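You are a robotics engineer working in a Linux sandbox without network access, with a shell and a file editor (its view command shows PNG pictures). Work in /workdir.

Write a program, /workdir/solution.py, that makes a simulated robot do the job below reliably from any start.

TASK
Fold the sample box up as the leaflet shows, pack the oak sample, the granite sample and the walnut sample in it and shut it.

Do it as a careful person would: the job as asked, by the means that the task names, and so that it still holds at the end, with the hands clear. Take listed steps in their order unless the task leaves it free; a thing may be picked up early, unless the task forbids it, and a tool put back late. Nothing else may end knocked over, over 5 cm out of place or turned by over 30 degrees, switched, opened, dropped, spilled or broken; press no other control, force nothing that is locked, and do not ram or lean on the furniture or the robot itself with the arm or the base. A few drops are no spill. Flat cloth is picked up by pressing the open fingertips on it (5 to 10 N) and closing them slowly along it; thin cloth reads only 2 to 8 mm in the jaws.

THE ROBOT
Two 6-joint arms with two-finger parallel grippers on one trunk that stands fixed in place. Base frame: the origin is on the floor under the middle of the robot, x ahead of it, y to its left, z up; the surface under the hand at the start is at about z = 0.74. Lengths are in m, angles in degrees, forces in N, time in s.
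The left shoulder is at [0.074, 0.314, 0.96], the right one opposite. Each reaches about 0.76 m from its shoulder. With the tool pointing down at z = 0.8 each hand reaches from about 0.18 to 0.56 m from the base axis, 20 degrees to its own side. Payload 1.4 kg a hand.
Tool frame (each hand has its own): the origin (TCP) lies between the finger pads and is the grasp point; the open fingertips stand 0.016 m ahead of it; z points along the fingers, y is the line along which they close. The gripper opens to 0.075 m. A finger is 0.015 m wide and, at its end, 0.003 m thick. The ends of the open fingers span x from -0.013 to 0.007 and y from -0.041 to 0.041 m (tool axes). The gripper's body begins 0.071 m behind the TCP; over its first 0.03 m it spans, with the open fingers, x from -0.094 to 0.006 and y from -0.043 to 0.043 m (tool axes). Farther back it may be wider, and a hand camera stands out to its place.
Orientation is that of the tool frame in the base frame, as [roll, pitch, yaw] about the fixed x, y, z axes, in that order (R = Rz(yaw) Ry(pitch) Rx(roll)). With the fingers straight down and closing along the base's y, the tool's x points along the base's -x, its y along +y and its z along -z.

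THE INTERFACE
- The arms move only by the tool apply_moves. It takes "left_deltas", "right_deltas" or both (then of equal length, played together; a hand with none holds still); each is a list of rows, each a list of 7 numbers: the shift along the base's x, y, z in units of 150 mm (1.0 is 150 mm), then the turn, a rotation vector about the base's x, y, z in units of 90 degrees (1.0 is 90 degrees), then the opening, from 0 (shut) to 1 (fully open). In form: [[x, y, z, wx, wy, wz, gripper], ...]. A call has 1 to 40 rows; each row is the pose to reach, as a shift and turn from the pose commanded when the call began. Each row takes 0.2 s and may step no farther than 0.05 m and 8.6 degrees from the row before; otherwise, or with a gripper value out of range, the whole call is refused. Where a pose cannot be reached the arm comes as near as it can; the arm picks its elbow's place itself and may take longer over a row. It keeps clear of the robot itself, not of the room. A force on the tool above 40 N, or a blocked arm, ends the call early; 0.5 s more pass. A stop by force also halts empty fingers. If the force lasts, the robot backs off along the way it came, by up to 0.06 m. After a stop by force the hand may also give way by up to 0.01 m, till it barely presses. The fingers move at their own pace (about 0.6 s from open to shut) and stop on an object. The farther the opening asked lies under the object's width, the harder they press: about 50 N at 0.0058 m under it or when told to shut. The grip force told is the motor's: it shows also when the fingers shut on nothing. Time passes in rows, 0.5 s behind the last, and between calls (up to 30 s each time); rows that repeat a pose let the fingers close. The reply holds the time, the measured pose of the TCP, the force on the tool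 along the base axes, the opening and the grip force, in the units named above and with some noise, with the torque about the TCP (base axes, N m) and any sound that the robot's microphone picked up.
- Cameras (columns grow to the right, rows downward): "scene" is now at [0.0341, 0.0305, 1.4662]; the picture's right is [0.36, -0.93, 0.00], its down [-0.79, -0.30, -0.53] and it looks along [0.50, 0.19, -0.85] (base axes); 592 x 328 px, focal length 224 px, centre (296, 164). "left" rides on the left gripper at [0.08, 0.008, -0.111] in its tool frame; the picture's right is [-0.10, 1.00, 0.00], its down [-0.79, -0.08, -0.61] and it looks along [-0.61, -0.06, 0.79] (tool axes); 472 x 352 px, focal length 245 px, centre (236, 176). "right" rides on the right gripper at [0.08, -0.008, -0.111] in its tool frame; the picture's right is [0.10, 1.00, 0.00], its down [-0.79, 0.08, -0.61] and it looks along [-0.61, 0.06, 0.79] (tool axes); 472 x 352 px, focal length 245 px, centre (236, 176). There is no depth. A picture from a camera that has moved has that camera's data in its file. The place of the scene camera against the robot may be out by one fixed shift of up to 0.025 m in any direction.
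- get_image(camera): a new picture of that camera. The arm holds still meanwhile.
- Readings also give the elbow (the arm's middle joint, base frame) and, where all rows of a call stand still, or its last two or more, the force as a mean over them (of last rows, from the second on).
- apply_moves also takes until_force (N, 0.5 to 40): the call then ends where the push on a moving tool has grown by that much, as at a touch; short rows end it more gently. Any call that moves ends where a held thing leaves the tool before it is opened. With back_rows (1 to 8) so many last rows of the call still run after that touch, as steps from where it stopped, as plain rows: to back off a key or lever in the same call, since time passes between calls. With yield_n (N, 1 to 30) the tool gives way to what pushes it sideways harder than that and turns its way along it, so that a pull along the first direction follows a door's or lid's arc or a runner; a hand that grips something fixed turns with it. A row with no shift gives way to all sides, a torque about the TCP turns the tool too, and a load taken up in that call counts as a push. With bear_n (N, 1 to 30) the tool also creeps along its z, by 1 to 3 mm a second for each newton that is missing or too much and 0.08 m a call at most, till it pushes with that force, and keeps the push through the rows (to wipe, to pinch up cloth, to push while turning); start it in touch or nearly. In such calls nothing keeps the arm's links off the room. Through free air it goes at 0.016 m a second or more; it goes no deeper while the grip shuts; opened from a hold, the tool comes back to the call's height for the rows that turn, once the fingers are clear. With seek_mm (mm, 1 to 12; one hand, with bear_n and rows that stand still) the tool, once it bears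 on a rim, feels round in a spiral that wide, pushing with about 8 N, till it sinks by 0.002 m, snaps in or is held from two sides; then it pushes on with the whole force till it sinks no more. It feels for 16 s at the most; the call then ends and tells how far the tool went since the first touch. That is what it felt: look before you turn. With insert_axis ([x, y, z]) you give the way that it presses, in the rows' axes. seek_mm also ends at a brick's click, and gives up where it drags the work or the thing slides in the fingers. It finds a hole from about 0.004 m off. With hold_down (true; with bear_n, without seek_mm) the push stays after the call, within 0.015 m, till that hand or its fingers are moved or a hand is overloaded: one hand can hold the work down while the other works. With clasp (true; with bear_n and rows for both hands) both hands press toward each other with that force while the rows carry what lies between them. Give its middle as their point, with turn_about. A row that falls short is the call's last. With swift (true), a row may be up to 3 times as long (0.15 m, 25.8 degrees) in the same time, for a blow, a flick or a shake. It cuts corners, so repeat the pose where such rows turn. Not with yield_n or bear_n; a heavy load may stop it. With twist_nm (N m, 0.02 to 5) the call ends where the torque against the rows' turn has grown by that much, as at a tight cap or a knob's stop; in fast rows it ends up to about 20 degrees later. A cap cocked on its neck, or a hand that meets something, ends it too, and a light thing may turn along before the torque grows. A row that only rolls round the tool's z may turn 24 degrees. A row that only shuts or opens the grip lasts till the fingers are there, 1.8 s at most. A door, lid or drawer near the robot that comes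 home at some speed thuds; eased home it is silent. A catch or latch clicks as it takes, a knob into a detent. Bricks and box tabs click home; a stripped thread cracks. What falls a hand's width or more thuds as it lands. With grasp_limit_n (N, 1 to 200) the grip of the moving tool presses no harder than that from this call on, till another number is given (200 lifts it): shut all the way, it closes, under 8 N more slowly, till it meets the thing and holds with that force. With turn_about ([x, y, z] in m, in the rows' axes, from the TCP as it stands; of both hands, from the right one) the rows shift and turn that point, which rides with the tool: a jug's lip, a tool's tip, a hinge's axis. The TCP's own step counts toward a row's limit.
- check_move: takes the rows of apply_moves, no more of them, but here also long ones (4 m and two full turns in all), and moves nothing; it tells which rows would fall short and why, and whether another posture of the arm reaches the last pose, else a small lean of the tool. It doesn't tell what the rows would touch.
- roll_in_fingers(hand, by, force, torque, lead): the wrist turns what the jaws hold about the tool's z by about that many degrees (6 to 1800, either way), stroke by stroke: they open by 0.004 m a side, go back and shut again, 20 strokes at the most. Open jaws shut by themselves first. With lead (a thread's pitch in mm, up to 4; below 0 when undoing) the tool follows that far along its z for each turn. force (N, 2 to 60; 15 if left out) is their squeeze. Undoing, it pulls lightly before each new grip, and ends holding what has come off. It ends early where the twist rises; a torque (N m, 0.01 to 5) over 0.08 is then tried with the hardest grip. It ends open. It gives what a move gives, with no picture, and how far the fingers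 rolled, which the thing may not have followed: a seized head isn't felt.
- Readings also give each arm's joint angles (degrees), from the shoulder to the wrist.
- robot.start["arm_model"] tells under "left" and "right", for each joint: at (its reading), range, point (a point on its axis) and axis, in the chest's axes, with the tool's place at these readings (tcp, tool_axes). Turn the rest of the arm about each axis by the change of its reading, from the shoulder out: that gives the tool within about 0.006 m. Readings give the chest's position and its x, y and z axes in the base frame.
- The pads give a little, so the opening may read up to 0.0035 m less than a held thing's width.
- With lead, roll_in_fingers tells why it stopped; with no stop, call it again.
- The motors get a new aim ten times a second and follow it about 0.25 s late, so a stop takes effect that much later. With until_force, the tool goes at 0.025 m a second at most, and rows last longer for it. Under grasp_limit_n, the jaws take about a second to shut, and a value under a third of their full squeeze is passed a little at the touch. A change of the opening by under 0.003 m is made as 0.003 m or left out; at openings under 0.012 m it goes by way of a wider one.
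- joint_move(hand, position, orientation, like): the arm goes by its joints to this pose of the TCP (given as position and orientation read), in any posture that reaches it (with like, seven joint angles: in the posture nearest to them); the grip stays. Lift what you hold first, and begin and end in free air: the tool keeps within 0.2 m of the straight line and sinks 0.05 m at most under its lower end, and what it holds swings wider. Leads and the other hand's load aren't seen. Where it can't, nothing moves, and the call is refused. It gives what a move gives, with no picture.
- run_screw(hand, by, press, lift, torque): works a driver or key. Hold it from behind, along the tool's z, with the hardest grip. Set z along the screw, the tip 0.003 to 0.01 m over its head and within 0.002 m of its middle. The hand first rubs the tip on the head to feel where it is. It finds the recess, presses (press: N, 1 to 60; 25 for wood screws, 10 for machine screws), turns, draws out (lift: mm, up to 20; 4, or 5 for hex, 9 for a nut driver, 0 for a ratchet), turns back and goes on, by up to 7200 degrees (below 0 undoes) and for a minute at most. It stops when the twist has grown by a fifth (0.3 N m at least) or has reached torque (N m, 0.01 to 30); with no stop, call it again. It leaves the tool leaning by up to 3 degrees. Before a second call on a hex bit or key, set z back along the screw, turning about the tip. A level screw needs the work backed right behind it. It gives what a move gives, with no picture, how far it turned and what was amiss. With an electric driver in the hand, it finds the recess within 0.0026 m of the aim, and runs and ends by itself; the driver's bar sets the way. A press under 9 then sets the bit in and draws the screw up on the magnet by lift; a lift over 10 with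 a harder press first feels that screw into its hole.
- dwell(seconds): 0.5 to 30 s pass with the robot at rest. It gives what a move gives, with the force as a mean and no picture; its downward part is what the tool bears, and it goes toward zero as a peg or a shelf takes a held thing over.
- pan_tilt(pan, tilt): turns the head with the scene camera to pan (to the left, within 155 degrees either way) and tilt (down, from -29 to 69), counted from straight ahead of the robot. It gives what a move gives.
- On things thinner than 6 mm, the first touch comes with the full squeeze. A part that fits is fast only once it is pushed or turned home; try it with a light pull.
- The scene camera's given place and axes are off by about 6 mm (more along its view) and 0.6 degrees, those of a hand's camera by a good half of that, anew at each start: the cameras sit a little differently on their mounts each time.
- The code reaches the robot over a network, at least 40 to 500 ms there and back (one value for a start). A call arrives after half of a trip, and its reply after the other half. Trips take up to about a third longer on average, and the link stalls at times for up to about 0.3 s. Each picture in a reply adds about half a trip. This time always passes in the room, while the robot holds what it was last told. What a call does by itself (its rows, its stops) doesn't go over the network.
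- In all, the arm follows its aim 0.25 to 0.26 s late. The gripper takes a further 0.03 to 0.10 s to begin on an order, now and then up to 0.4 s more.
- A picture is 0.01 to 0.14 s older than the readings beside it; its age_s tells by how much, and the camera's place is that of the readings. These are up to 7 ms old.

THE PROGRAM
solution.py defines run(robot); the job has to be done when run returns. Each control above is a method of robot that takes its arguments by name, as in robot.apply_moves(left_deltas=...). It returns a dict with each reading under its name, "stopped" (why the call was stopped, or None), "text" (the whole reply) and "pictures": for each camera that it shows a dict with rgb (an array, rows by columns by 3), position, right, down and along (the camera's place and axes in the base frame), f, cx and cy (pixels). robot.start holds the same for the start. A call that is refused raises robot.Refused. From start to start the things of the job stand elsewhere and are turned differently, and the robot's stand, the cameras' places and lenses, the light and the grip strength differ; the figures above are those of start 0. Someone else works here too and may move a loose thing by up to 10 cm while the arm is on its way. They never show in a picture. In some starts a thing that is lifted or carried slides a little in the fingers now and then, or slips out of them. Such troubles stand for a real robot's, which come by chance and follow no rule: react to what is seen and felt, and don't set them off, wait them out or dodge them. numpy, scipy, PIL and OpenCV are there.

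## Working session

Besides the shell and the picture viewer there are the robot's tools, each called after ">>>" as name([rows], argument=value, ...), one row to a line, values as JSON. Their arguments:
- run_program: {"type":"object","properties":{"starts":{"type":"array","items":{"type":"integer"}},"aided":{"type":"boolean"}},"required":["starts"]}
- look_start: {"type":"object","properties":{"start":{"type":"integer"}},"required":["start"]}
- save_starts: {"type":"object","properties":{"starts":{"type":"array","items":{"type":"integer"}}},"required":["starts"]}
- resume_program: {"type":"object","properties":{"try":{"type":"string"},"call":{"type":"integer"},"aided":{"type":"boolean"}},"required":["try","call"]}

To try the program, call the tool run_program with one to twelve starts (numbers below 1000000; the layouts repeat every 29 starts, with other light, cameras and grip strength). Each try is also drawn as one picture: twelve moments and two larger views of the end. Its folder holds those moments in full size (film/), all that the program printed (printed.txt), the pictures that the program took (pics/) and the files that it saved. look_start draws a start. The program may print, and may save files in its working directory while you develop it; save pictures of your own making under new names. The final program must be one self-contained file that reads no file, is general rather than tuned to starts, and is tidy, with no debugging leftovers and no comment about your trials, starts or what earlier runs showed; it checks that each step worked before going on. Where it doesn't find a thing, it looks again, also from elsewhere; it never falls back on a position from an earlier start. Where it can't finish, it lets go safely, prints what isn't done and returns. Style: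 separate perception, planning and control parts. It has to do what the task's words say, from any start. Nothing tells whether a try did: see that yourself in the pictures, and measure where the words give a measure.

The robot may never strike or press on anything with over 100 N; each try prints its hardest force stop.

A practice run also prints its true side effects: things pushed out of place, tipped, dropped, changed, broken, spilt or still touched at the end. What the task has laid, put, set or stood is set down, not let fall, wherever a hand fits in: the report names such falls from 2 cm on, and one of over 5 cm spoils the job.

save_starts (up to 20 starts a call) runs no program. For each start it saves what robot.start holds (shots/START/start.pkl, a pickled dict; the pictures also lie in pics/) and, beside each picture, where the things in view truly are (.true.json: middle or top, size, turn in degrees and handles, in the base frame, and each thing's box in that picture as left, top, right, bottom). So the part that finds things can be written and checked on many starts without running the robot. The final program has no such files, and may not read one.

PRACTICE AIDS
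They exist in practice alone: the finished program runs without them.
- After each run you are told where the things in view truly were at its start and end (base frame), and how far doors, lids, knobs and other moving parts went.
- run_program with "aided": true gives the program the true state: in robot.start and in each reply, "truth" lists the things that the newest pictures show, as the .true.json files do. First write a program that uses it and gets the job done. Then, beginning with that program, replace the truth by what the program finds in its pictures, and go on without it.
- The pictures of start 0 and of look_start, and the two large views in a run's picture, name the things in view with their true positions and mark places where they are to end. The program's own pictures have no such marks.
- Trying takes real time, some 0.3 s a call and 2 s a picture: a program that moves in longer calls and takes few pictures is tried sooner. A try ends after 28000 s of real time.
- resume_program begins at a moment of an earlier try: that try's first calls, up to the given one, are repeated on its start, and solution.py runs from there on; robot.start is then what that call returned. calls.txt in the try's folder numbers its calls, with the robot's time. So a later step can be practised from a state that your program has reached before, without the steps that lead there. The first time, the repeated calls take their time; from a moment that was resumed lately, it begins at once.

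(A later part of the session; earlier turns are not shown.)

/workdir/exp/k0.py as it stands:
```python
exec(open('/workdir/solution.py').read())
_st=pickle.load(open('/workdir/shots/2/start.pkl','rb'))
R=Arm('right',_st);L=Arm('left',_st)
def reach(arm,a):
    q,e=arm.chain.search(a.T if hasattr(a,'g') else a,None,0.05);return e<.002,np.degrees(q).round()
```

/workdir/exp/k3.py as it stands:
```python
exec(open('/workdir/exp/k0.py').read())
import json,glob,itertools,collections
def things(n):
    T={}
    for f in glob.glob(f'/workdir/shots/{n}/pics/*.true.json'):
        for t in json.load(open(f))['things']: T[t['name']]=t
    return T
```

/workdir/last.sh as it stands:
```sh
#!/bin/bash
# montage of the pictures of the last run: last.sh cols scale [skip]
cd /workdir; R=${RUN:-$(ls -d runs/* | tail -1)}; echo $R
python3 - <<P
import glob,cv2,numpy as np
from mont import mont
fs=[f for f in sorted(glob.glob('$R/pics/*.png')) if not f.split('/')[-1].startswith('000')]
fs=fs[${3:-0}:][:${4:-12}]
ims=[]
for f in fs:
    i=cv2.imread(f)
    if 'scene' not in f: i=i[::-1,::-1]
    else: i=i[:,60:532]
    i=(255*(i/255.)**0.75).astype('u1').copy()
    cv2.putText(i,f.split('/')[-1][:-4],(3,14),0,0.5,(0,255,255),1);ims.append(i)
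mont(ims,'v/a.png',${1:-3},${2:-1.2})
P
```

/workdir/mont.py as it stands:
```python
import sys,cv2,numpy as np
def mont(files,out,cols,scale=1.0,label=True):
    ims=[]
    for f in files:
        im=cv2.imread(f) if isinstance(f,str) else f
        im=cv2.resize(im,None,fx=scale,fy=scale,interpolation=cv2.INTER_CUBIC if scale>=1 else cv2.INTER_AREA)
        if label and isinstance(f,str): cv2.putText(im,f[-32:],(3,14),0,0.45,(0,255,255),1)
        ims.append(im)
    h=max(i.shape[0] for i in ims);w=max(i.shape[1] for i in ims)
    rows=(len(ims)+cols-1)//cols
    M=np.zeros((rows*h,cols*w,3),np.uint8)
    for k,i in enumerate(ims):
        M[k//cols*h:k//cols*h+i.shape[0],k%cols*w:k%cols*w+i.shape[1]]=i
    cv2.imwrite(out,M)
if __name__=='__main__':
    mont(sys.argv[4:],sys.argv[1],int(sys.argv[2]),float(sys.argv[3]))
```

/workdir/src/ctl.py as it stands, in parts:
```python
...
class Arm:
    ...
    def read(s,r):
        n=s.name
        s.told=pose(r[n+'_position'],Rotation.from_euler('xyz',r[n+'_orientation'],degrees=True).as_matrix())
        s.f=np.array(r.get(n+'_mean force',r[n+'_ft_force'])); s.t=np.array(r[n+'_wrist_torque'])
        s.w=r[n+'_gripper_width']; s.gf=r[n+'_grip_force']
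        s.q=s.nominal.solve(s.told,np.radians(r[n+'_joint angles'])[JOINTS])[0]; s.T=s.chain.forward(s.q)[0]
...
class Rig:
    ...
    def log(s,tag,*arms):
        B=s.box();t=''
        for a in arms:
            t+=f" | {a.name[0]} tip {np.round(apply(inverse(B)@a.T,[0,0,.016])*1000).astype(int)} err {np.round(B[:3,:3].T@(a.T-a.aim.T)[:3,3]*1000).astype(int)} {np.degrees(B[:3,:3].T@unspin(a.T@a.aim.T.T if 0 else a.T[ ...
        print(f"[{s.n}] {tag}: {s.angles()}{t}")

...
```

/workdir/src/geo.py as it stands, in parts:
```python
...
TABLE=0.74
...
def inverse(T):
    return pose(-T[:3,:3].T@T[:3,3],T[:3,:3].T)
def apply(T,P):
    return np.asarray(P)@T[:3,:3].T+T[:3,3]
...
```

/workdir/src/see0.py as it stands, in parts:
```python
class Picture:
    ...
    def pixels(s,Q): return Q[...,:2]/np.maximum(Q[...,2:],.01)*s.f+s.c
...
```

>>> resume_program(try="029_start2", call=48, aided=true)

```text
start 2: the program crashed; ended at 142 s after 21 calls; force stops 0; side effects: none; picture: runs/065_start2/film.png
truly, at the start (base frame, m): sample box middle [0.454, -0.297, 0.741], turned -126.0 degrees; oak sample middle [0.657, 0.135, 0.758], turned -178.0 degrees; sample box inside top [0.456, -0.298, 0.743], turned -126.0 degrees; granite sample middle [0.661, 0.029, 0.758], turned -178.0 degrees; walnut sample middle [0.665, -0.077, 0.758], turned -178.0 degrees; orange work t-shirt middle [0.437, 0.073, 0.751], its own corners (two of the hem, then the upper outer ends) [[0.392, 0.23, 0.749], [0.484, 0.23, 0.75], [0.537, 0.128, 0.75], [0.336, 0.128, 0.75]], the middle of its top edge [0.437, 0.256, 0.742], 28% lying open; sample box inner wall middle [0.328, -0.204, 0.741], turned to -0.0 degrees (shut 90.0, open 0.0); sample box wall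 top middle [0.35, -0.22, 0.741], turned to -0.0 degrees (shut 90.0, open 0.0); sample box front wall middle [0.373, -0.236, 0.741], turned to -0.0 degrees (shut 90.0, open 0.0); sample box right front ear middle [0.297, -0.337, 0.741], turned to -0.0 degrees (shut 90.0, open 0.0); sample box left front ear middle [0.447, -0.134, 0.741], turned to -0.0 degrees (shut 90.0, open 0.0); sample box right side middle [0.379, -0.398, 0.741], turned to 0.0 degrees (shut 90.0, open 0.0); sample box left side middle [0.529, -0.195, 0.741], turned to 0.0 degrees (shut 90.0, open 0.0); sample box back wall middle [0.536, -0.357, 0.741], turned to -0.0 degrees (shut 90.0, open 0.0); sample box right back ear middle [0.461, -0.458, 0.741], turned to 0.0 degrees (shut 90.0, open 0.0); sample box left back ear middle [0.61, -0.255, 0.741], turned to 0.0 degrees (shut 90.0, open 0.0)
truly, at the end (base frame, m): sample box middle [0.447, -0.278, 0.742], turned -124.0 degrees; oak sample middle [0.657, 0.135, 0.758], turned -178.0 degrees; sample box inside top [0.449, -0.279, 0.743], turned -124.0 degrees; granite sample middle [0.661, 0.029, 0.758], turned -178.0 degrees; walnut sample middle [0.665, -0.077, 0.758], turned -178.0 degrees; sample box right side middle [0.379, -0.377, 0.757], turned to 39.1 degrees (shut 90.0, open 0.0); sample box right front ear middle [0.294, -0.319, 0.757], turned to 0.0 degrees (shut 90.0, open 0.0); sample box right back ear middle [0.462, -0.434, 0.757], turned to 0.0 degrees (shut 90.0, open 0.0); sample box front wall middle [0.364, -0.221, 0.742], turned to 0.0 degrees (shut 90.0, open 0.0); sample box wall top middle [0.341, -0.205, 0.742], turned to -0.0 degrees (shut 90.0, open 0.0); sample box back wall middle [0.531, -0.335, 0.742], turned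 to -0.0 degrees (shut 90.0, open 0.0); sample box inner wall middle [0.318, -0.189, 0.742], turned to -0.0 degrees (shut 90.0, open 0.0); sample box left side middle [0.519, -0.174, 0.742], turned to 0.0 degrees (shut 90.0, open 0.0); sample box right lid wing middle [0.547, -0.487, 0.742], turned to 0.0 degrees (shut 90.0, open 0.0); sample box left front ear middle [0.434, -0.116, 0.742], turned to 0.0 degrees (shut 90.0, open 0.0); sample box lid middle [0.61, -0.39, 0.742], turned to -0.0 degrees (shut 90.0, open 0.0)
truly, parts that move: sample box inner wall turns from 90 (shut) to 0 (open) degrees: -0 at the start, -0 to -0 on the way, -0 at the end; sample box wall top turns from 90 (shut) to 0 (open) degrees: -0 at the start, -0 to -0 on the way, -0 at the end; sample box front wall turns from 90 (shut) to 0 (open) degrees: -0 at the start, -0 to 0.1 on the way, 0 at the end; sample box right front ear turns from 90 (shut) to 0 (open) degrees: -0 at the start, -0 to -0 on the way, 0 at the end; sample box left front ear turns from 90 (shut) to 0 (open) degrees: -0 at the start, -0 to -0 on the way, 0 at the end; sample box right side turns from 90 (shut) to 0 (open) degrees: 0 at the start, 0 to 78 on the way, 39.1 at the end; sample box left side turns from 90 (shut) to 0 (open) degrees: 0 at the start, 0 to 0 on the way, 0 at the end; sample box back wall turns from 90 (shut) to 0 (open) degrees: -0 at the start, -0 to 0.1 on the way, -0 at the end
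[49] begin: box [0.425, -0.307, 0.742] -35.0 t0 
[52] landed: box [0.425, -0.307, 0.741] -35.0 t0  | r tip [  -6 -119    0] err [-6 -1 -1] [-1  0  0] F [-1 -1 27] w75
[53] squeezed 14.8: box [0.424, -0.308, 0.741] -35.0 t0  | r tip [  -4 -116    1] err [-3  0  0] [-1  1  0] F [-1 -7 28] w70
[55] lifted 50 0.0: box [0.427, -0.304, 0.741] -35.0 t0 RS=20 | r tip [  -2 -105   17] err [-2  2 -4] [0 0 0] F [-3 -8 20] w51
[58] pass: box [0.427, -0.304, 0.742] -35.0 t0 
[61] landed: box [0.427, -0.304, 0.741] -35.0 t0  | r tip [  -2 -119    1] err [-2 -4 -2] [0 1 0] F [-1  0 28] w75
[62] squeezed 14.6: box [0.427, -0.304, 0.741] -35.0 t0  | r tip [  -1 -114    2] err [-1 -1 -1] [0 1 0] F [-1 -7 28] w70
[64] lifted 93 15.3: box [0.438, -0.29, 0.741] -35.0 t0 RS=57 | r tip [   1 -101   15] err [ 1 -5 -1] [-2  0 -1] F [-2 -8 21] w43
[66] closed 13.8: box [0.439, -0.288, 0.741] -35.0 t0 RS=78 | r tip [  1 -92  28] err [ 1 -6 18] [-3  0  0] F [ 1 -5 28] w20
[69] pass: box [0.447, -0.278, 0.742] -34.0 t0 RS=39
Traceback (most recent call last):
  File "solution.py", line 711, in run
    B,A=fold_flap(g,B,('side',-1),0,-1,(50,120,161),(-20,-60,150,0,0,10))
        ~~~~~~~~~^^^^^^^^^^^^^^^^^^^^^^^^^^^^^^^^^^^^^^^^^^^^^^^^^^^^^^^^
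  File "solution.py", line 613, in fold_flap
    if a<top*.35: raise Trouble('flap')
                  ^^^^^^^^^^^^^^^^^^^^^
<run_path>.Trouble: flap
```

```bash
cd /workdir; ./last.sh 3 1.0 0 9; cat runs/058_start2/printed.txt | cut -c1-170; cat runs/059_start2/printed.txt | cut -c1-170 | head -24
```

```text
runs/065_start2
[214] landed: box [0.351, -0.423, 0.742] 90.0 t0 IW=86 RS=91 LS=92 RBE=89 LBE=89 LLW=1 | r tip [ 210 -103   -1] err [ 4  1 -2] [ 0 -1  1] F [-1  2 30] w75
[215] squeezed 15.3: box [0.352, -0.423, 0.742] 90.0 t0  | r tip [209 -97   0] err [ 4  5 -1] [1 0 1] F [ 2 -9 26] w67
  says: ['stopped in row 15 (right hand): the arm was blocked (hand on something outside); the commanded pose is now the measured one']
[217] lifted 60 0.0: box [0.348, -0.426, 0.742] 91.0 t0 RLW=25 | r tip [207 -96  20] err [0 0 0] [0 0 0] F [ 0 -9 21] w48
[221] pass: box [0.346, -0.426, 0.742] 92.0 t0 WT=93
[224] landed: box [0.346, -0.426, 0.742] 92.0 t0  | r tip [206 -97   1] err [ 1  4 -2] [1 0 0] F [ 0  1 30] w75
[225] squeezed 15.7: box [0.346, -0.426, 0.742] 92.0 t0  | r tip [206 -90   0] err [ 1  8 -3] [2 0 0] F [ 1 -8 27] w69
[227] lifted 96 0.0: box [0.346, -0.426, 0.742] 92.0 t0 RLW=113 | r tip [203 -65   7] err [ -2  16 -10] [4 1 0] F [ 0 -5 30] w35
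[229] closed 0.1: box [0.346, -0.426, 0.742] 92.0 t0 RLW=126 | r tip [201 -61   4] err [-3 14 -9] [3 1 0] F [ 0  0 36] w27
[232] pass: box [0.346, -0.426, 0.742] 92.0 t0 RLW=67
[235] landed: box [0.346, -0.426, 0.742] 92.0 t0  | r tip [204 -78   9] err [-1  9 -6] [2 0 0] F [ 1  1 28] w74
[236] squeezed 0.0: box [0.346, -0.426, 0.742] 92.0 t0 RLW=81 | r tip [203 -69   6] err [-1 16 -8] [3 0 0] F [ 1 -8 25] w59
[238] lifted 85 0.1: box [0.346, -0.426, 0.742] 92.0 t0 RLW=99 | r tip [203 -63   7] err [-2 15 -9] [4 0 0] F [ 0 -8 26] w50
[240] closed 0.0: box [0.346, -0.426, 0.742] 92.0 t0 RLW=170 | r tip [201 -44   0] err [-4 10 -6] [1 0 0] F [ 0 -1 31] w9
[243] pass: box [0.346, -0.426, 0.742] 92.0 t0 RLW=92
  says: ["right hand out of reach, approached as far as the arm can: row 7 (row 7: the arm would meet the robot's body; short by 0.013 m and 3.0 degrees)"]
[246] landed: box [0.346, -0.426, 0.742] 92.0 t0 IW=86 WT=93 RS=91 LS=92 RBE=89 LBE=89 RLW=92 LLW=1 | r tip [204 107   2] err [0 0 0] [0 0 0] F [-2  1 12] w75
  says: ["right hand out of reach, approached as far as the arm can: row 1 (row 1: the arm would meet the robot's body; short by 0.007 m and 2.0 degrees)"]
[247] squeezed 0.1: box [0.346, -0.426, 0.742] 92.0 t0  | r tip [203 107   2] err [0 0 0] [0 0 0] F [ 0  3 14] w74
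[249] lifted 50 7.2: box [0.346, -0.426, 0.742] 92.0 t0 LLW=50 | r tip [203 101  18] err [-1  5  0] [2 1 1] F [ 1  6 23] w58
[253] pass: box [0.347, -0.428, 0.742] 92.0 t0 LLW=23
  says: ["right hand out of reach, approached as far as the arm can: row 7 (row 7: the arm would meet the robot's body; short by 0.007 m and 2.0 degrees)"]
[256] landed: box [0.347, -0.428, 0.742] 92.0 t0  | r tip [204 105   4] err [0 0 0] [0 0 0] F [-1  2 12] w75
  says: ["right hand out of reach, approached as far as the arm can: row 1 (row 1: the arm would meet the robot's body; short by 0.008 m and 2.0 degrees)"]
[257] squeezed 0.3: box [0.347, -0.428, 0.742] 92.0 t0  | r tip [204 105   4] err [0 0 0] [0 0 0] F [-1  3 13] w75
[259] lifted 92 0.1: box [0.347, -0.428, 0.742] 92.0 t0 LLW=108 | r tip [203  84  13] err [-1  0 -4] [0 0 1] F [ 2  4 22] w35
[261] closed 0.1: box [0.347, -0.428, 0.742] 92.0 t0 LLW=122 | r tip [204  79  11] err [-1  4  0] [0 1 1] F [ 3  5 24] w26
[265] pass: box [0.347, -0.428, 0.741] 92.0 t0 LLW=65
[268] landed: box [0.348, -0.428, 0.742] 92.0 t0 LLW=61 | r tip [208  90  15] err [3 3 0] [ 1 -1  0] F [-1  0 29] w75
[269] squeezed 0.1: box [0.348, -0.428, 0.742] 92.0 t0 LLW=88 | r tip [208  80  12] err [ 2 -5 -2] [-1  0  0] F [-1  6 23] w58
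[271] lifted 83 0.1: box [0.348, -0.428, 0.742] 92.0 t0 LLW=106 | r tip [207  74  13] err [ 2 -6 -3] [-1 -1  0] F [ 0  8 22] w49
[273] closed 0.0: box [0.348, -0.428, 0.742] 92.0 t0 LLW=172 | r tip [207  55   6] err [ 2  0 -1] [0 0 1] F [ 0  6 22] w8
[276] pass: box [0.348, -0.428, 0.742] 92.0 t0 LLW=93
[279] landed: box [0.348, -0.428, 0.742] 92.0 t0  | r tip [277  34   2] err [-1  3  1] [ 1 -1  0] F [-4  0 30] w74
[280] squeezed 15.2: box [0.348, -0.427, 0.742] 92.0 t0  | r tip [272  35   1] err [-3  5  0] [1 0 0] F [ 5  0 28] w71
[282] lifted 50 9.0: box [0.348, -0.427, 0.742] 92.0 t0 LF=51 | r tip [268  34  18] err [ 0  4 -1] [ 1 -1  0] F [ 5  0 24] w59
[285] pass: box [0.348, -0.428, 0.741] 92.0 t0 LF=23
[288] landed: box [0.348, -0.428, 0.742] 92.0 t0  | r tip [275  31   3] err [0 1 0] [0 0 0] F [ 0  1 31] w75
[289] squeezed 15.7: box [0.348, -0.428, 0.742] 92.0 t0 LF=25 | r tip [269  33   3] err [-3  3  0] [1 0 0] F [ 6  1 29] w69
```

View /workdir/v/a.png

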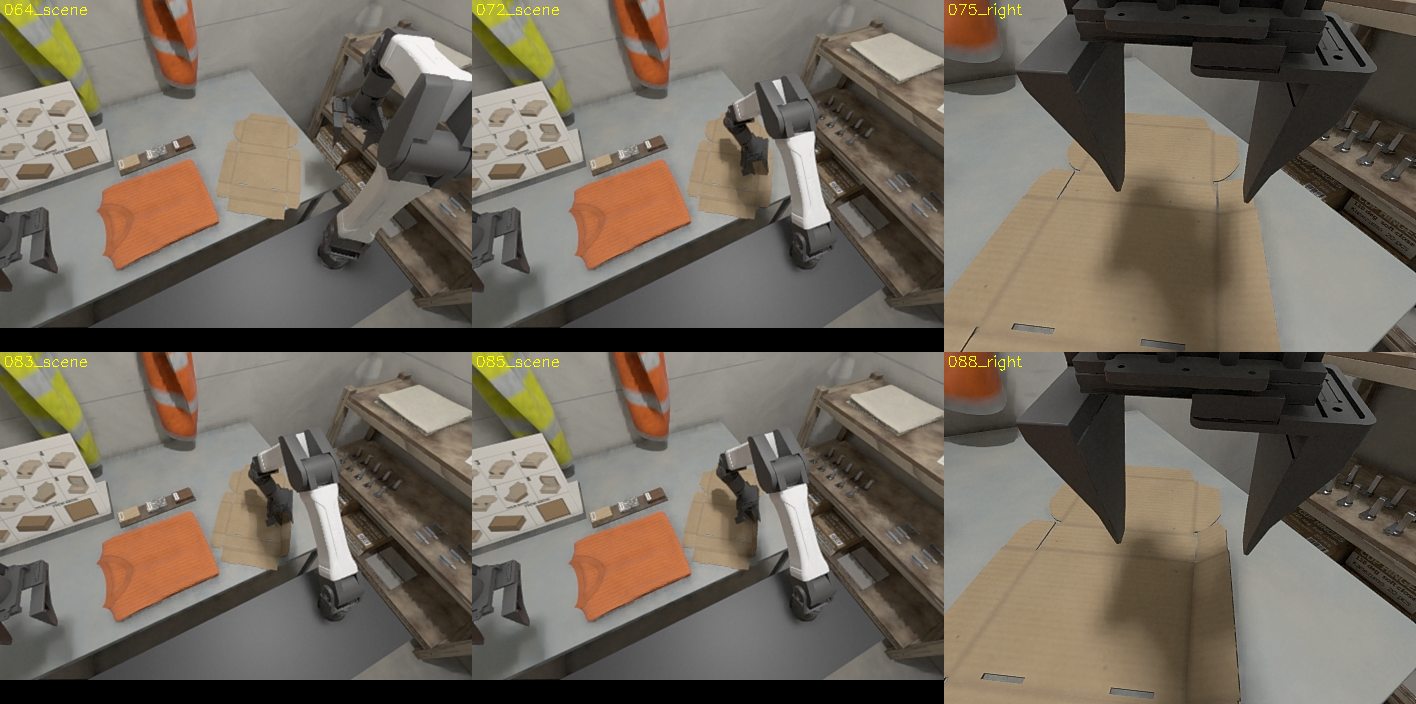

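```bash
cd /workdir; python3 - <<'P'
import pickle,cv2,numpy as np
from mont import mont
f=pickle.load(open('runs/064_start2/film.pkl','rb'))
print([(e['n'],e['cam'][0]) for e in f][:32])
ims=[]
for i in (1,4,5,9,12,13,17,20,22):
    e=f[i];im=e['raw']['rgb'][::-1,::-1,::-1].copy();cv2.putText(im,str(i),(3,24),0,0.9,(0,255,255),2);ims.append(im)
mont(ims,'v/a.png',3,1.1)
ims=[];fs=[]
for n in range(29):
    s=pickle.load(open(f'shots/{n}/start.pkl','rb'));fs.append([round(s['pictures'][c]['f']) for c in ('scene','left','right')]+[s['pictures']['scene']['rgb'].shape[1]])
print(np.min(fs,0),np.max(fs,0))
P
```

```text
[(313, 's'), (317, 'l'), (319, 'l'), (321, 'l'), (323, 'l'), (328, 'l'), (331, 'l'), (334, 'l'), (336, 's'), (340, 'l'), (342, 'l'), (344, 'l'), (346, 'l'), (352, 'l'), (355, 'l'), (358, 'l'), (360, 's'), (365, 'r'), (367, 'r'), (369, 'r'), (371, 'r'), (376, 'r'), (379, 'r'), (382, 'r'), (384, 's'), (390, 's'), (392, 's'), (393, 'r'), (395, 's'), (397, 's'), (399, 's'), (400, 'r')]
[198 245 245 592] [272 245 245 592]
```

View /workdir/v/a.png

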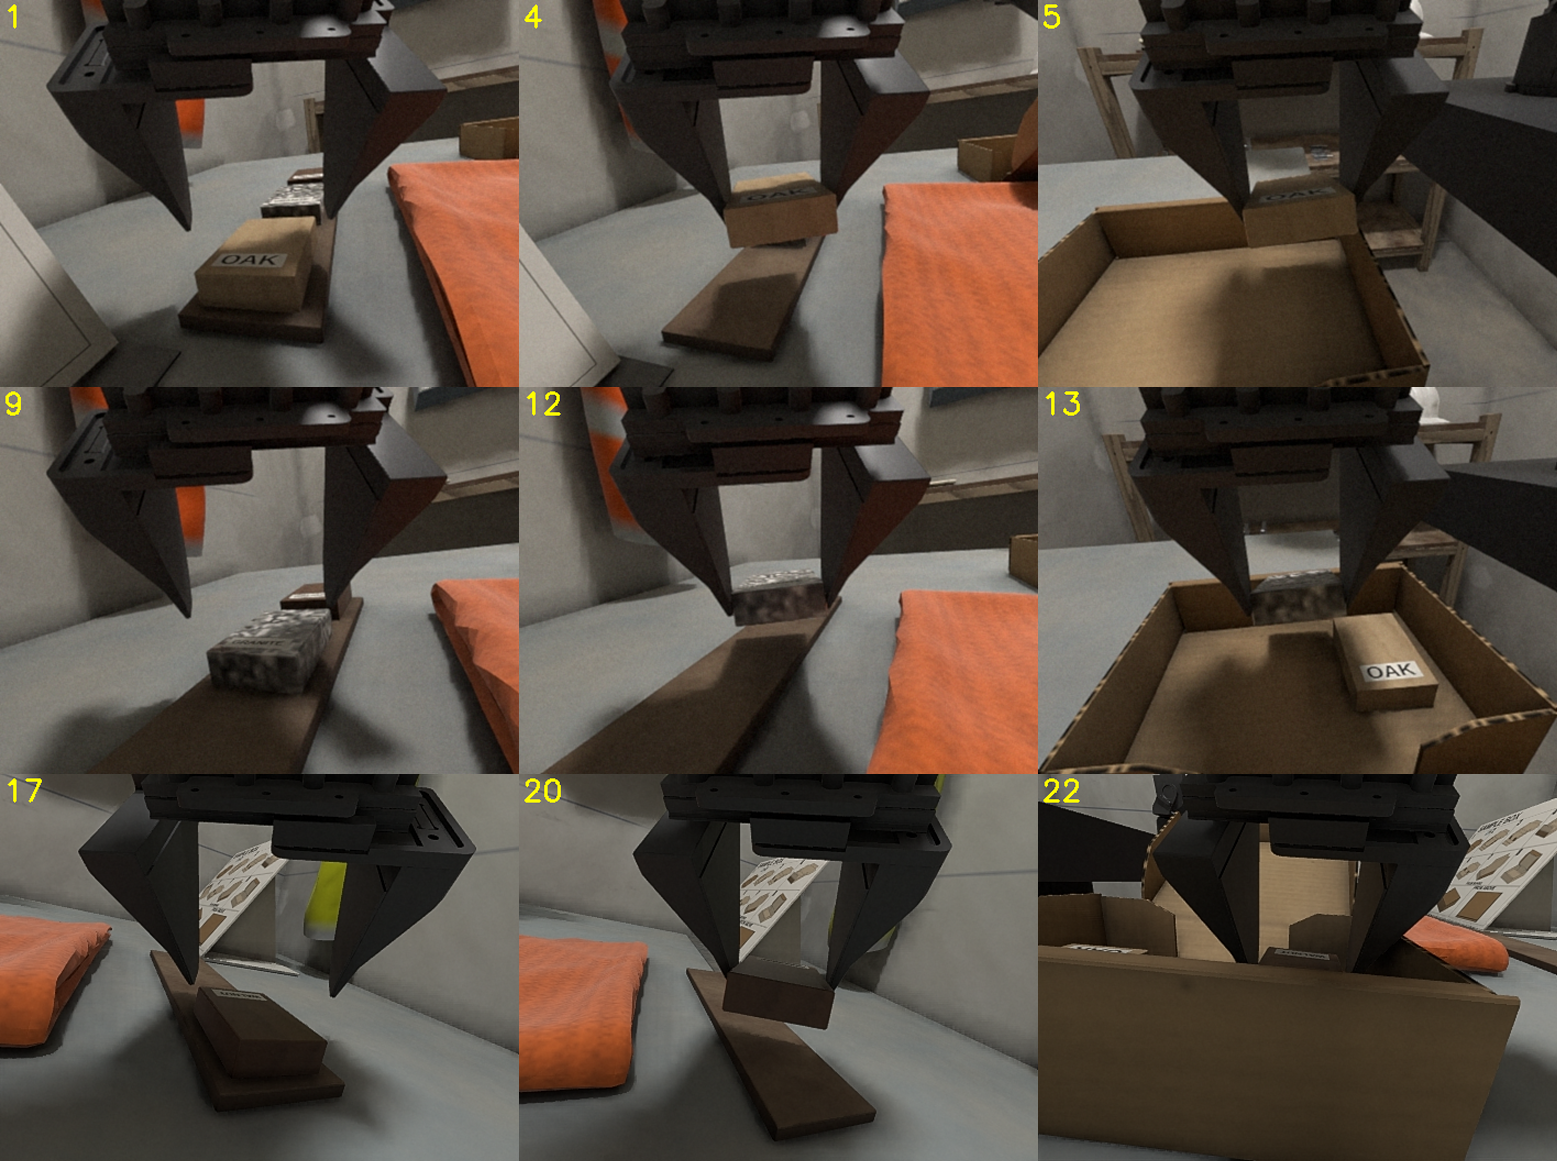

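```bash
cd /workdir; cat > v/col.py <<'P'
exec(open('/workdir/exp/k3.py').read())
from mont import mont
print(R.chain.point[0],R.chain.point[1],L.chain.point[0])
def top(p,z=TABLE,x=(.15,.85),y=(-.75,.5),step=.003):
    xs,ys=np.arange(x[1],x[0],-step),np.arange(y[1],y[0],-step)
    P=np.stack([*np.meshgrid(xs,ys,indexing='ij'),np.full((len(xs),len(ys)),z)],-1)
    q=p.pixels(apply(inverse(p.T),P)).astype('f4');return cv2.remap(p.rgb,q[...,0],q[...,1],cv2.INTER_CUBIC)
ims=[]
for n in range(29):
    s=pickle.load(open(f'shots/{n}/start.pkl','rb'));p=Picture(s['pictures']['scene']);T=things(n)
    a=np.log(cv2.GaussianBlur(p.rgb.astype('f4'),(0,0),.7)+3);rb=a[...,0]-a[...,2];rg=a[...,0]-a[...,1]
    out=[]
    for cam in ('scene','left','right'):
        a=np.log(cv2.GaussianBlur(s['pictures'][cam]['rgb'].astype('f4'),(0,0),.7)+3);c=(a[...,0]-a[...,2]);l=a.mean(2)
        out.append(np.percentile(c[l>np.percentile(l,40)],[5,15,30]).round(2))
    if n%4==0: print(n,*out)
    if n in (3,6,9,10,14,21,26,28):
        c=T['granite sample']['centre'];i=top(p,.768,(c[0]-.09,c[0]+.09),(c[1]-.2,c[1]+.2),.001)[...,::-1].copy();cv2.putText(i,str(n),(3,24),0,0.9,(0,255,255),2);ims.append(i)
for r in ('064_start2','065_start2'):
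    e=pickle.load(open(f'runs/{r}/film.pkl','rb'))[0];p=Picture(e['raw']);p.T=e['T'];ims.append(top(p,step=.0031)[...,::-1])
e=pickle.load(open(f'runs/065_start2/film.pkl','rb'))[2];p=Picture(e['raw']);p.T=e['T'];ims.append(top(p,step=.0031)[...,::-1])
mont(ims,'v/a.png',4,1)
P
python3 v/col.py
```

```text
[ 0.06  -0.3    0.919] [ 0.08  -0.296  0.96 ] [0.06  0.3   0.919]
0 [-0.03 -0.01  0.02] [-0.04 -0.03 -0.01] [-0.05 -0.03 -0.01]
4 [0.07 0.1  0.14] [0.16 0.17 0.19] [0.04 0.06 0.09]
8 [0.03 0.06 0.08] [0.08 0.1  0.12] [0.14 0.16 0.21]
12 [-0.04 -0.02 -0.  ] [-0.06 -0.05 -0.02] [-0.04 -0.02 -0.  ]
16 [0.04 0.05 0.07] [-0.06 -0.05 -0.04] [0.   0.02 0.07]
20 [0.02 0.04 0.1 ] [-0.09 -0.07 -0.06] [0.01 0.03 0.08]
24 [0.1  0.12 0.17] [-0.06 -0.05 -0.03] [0.06 0.09 0.12]
28 [0.01 0.03 0.07] [0.01 0.02 0.04] [0.05 0.08 0.11]
```

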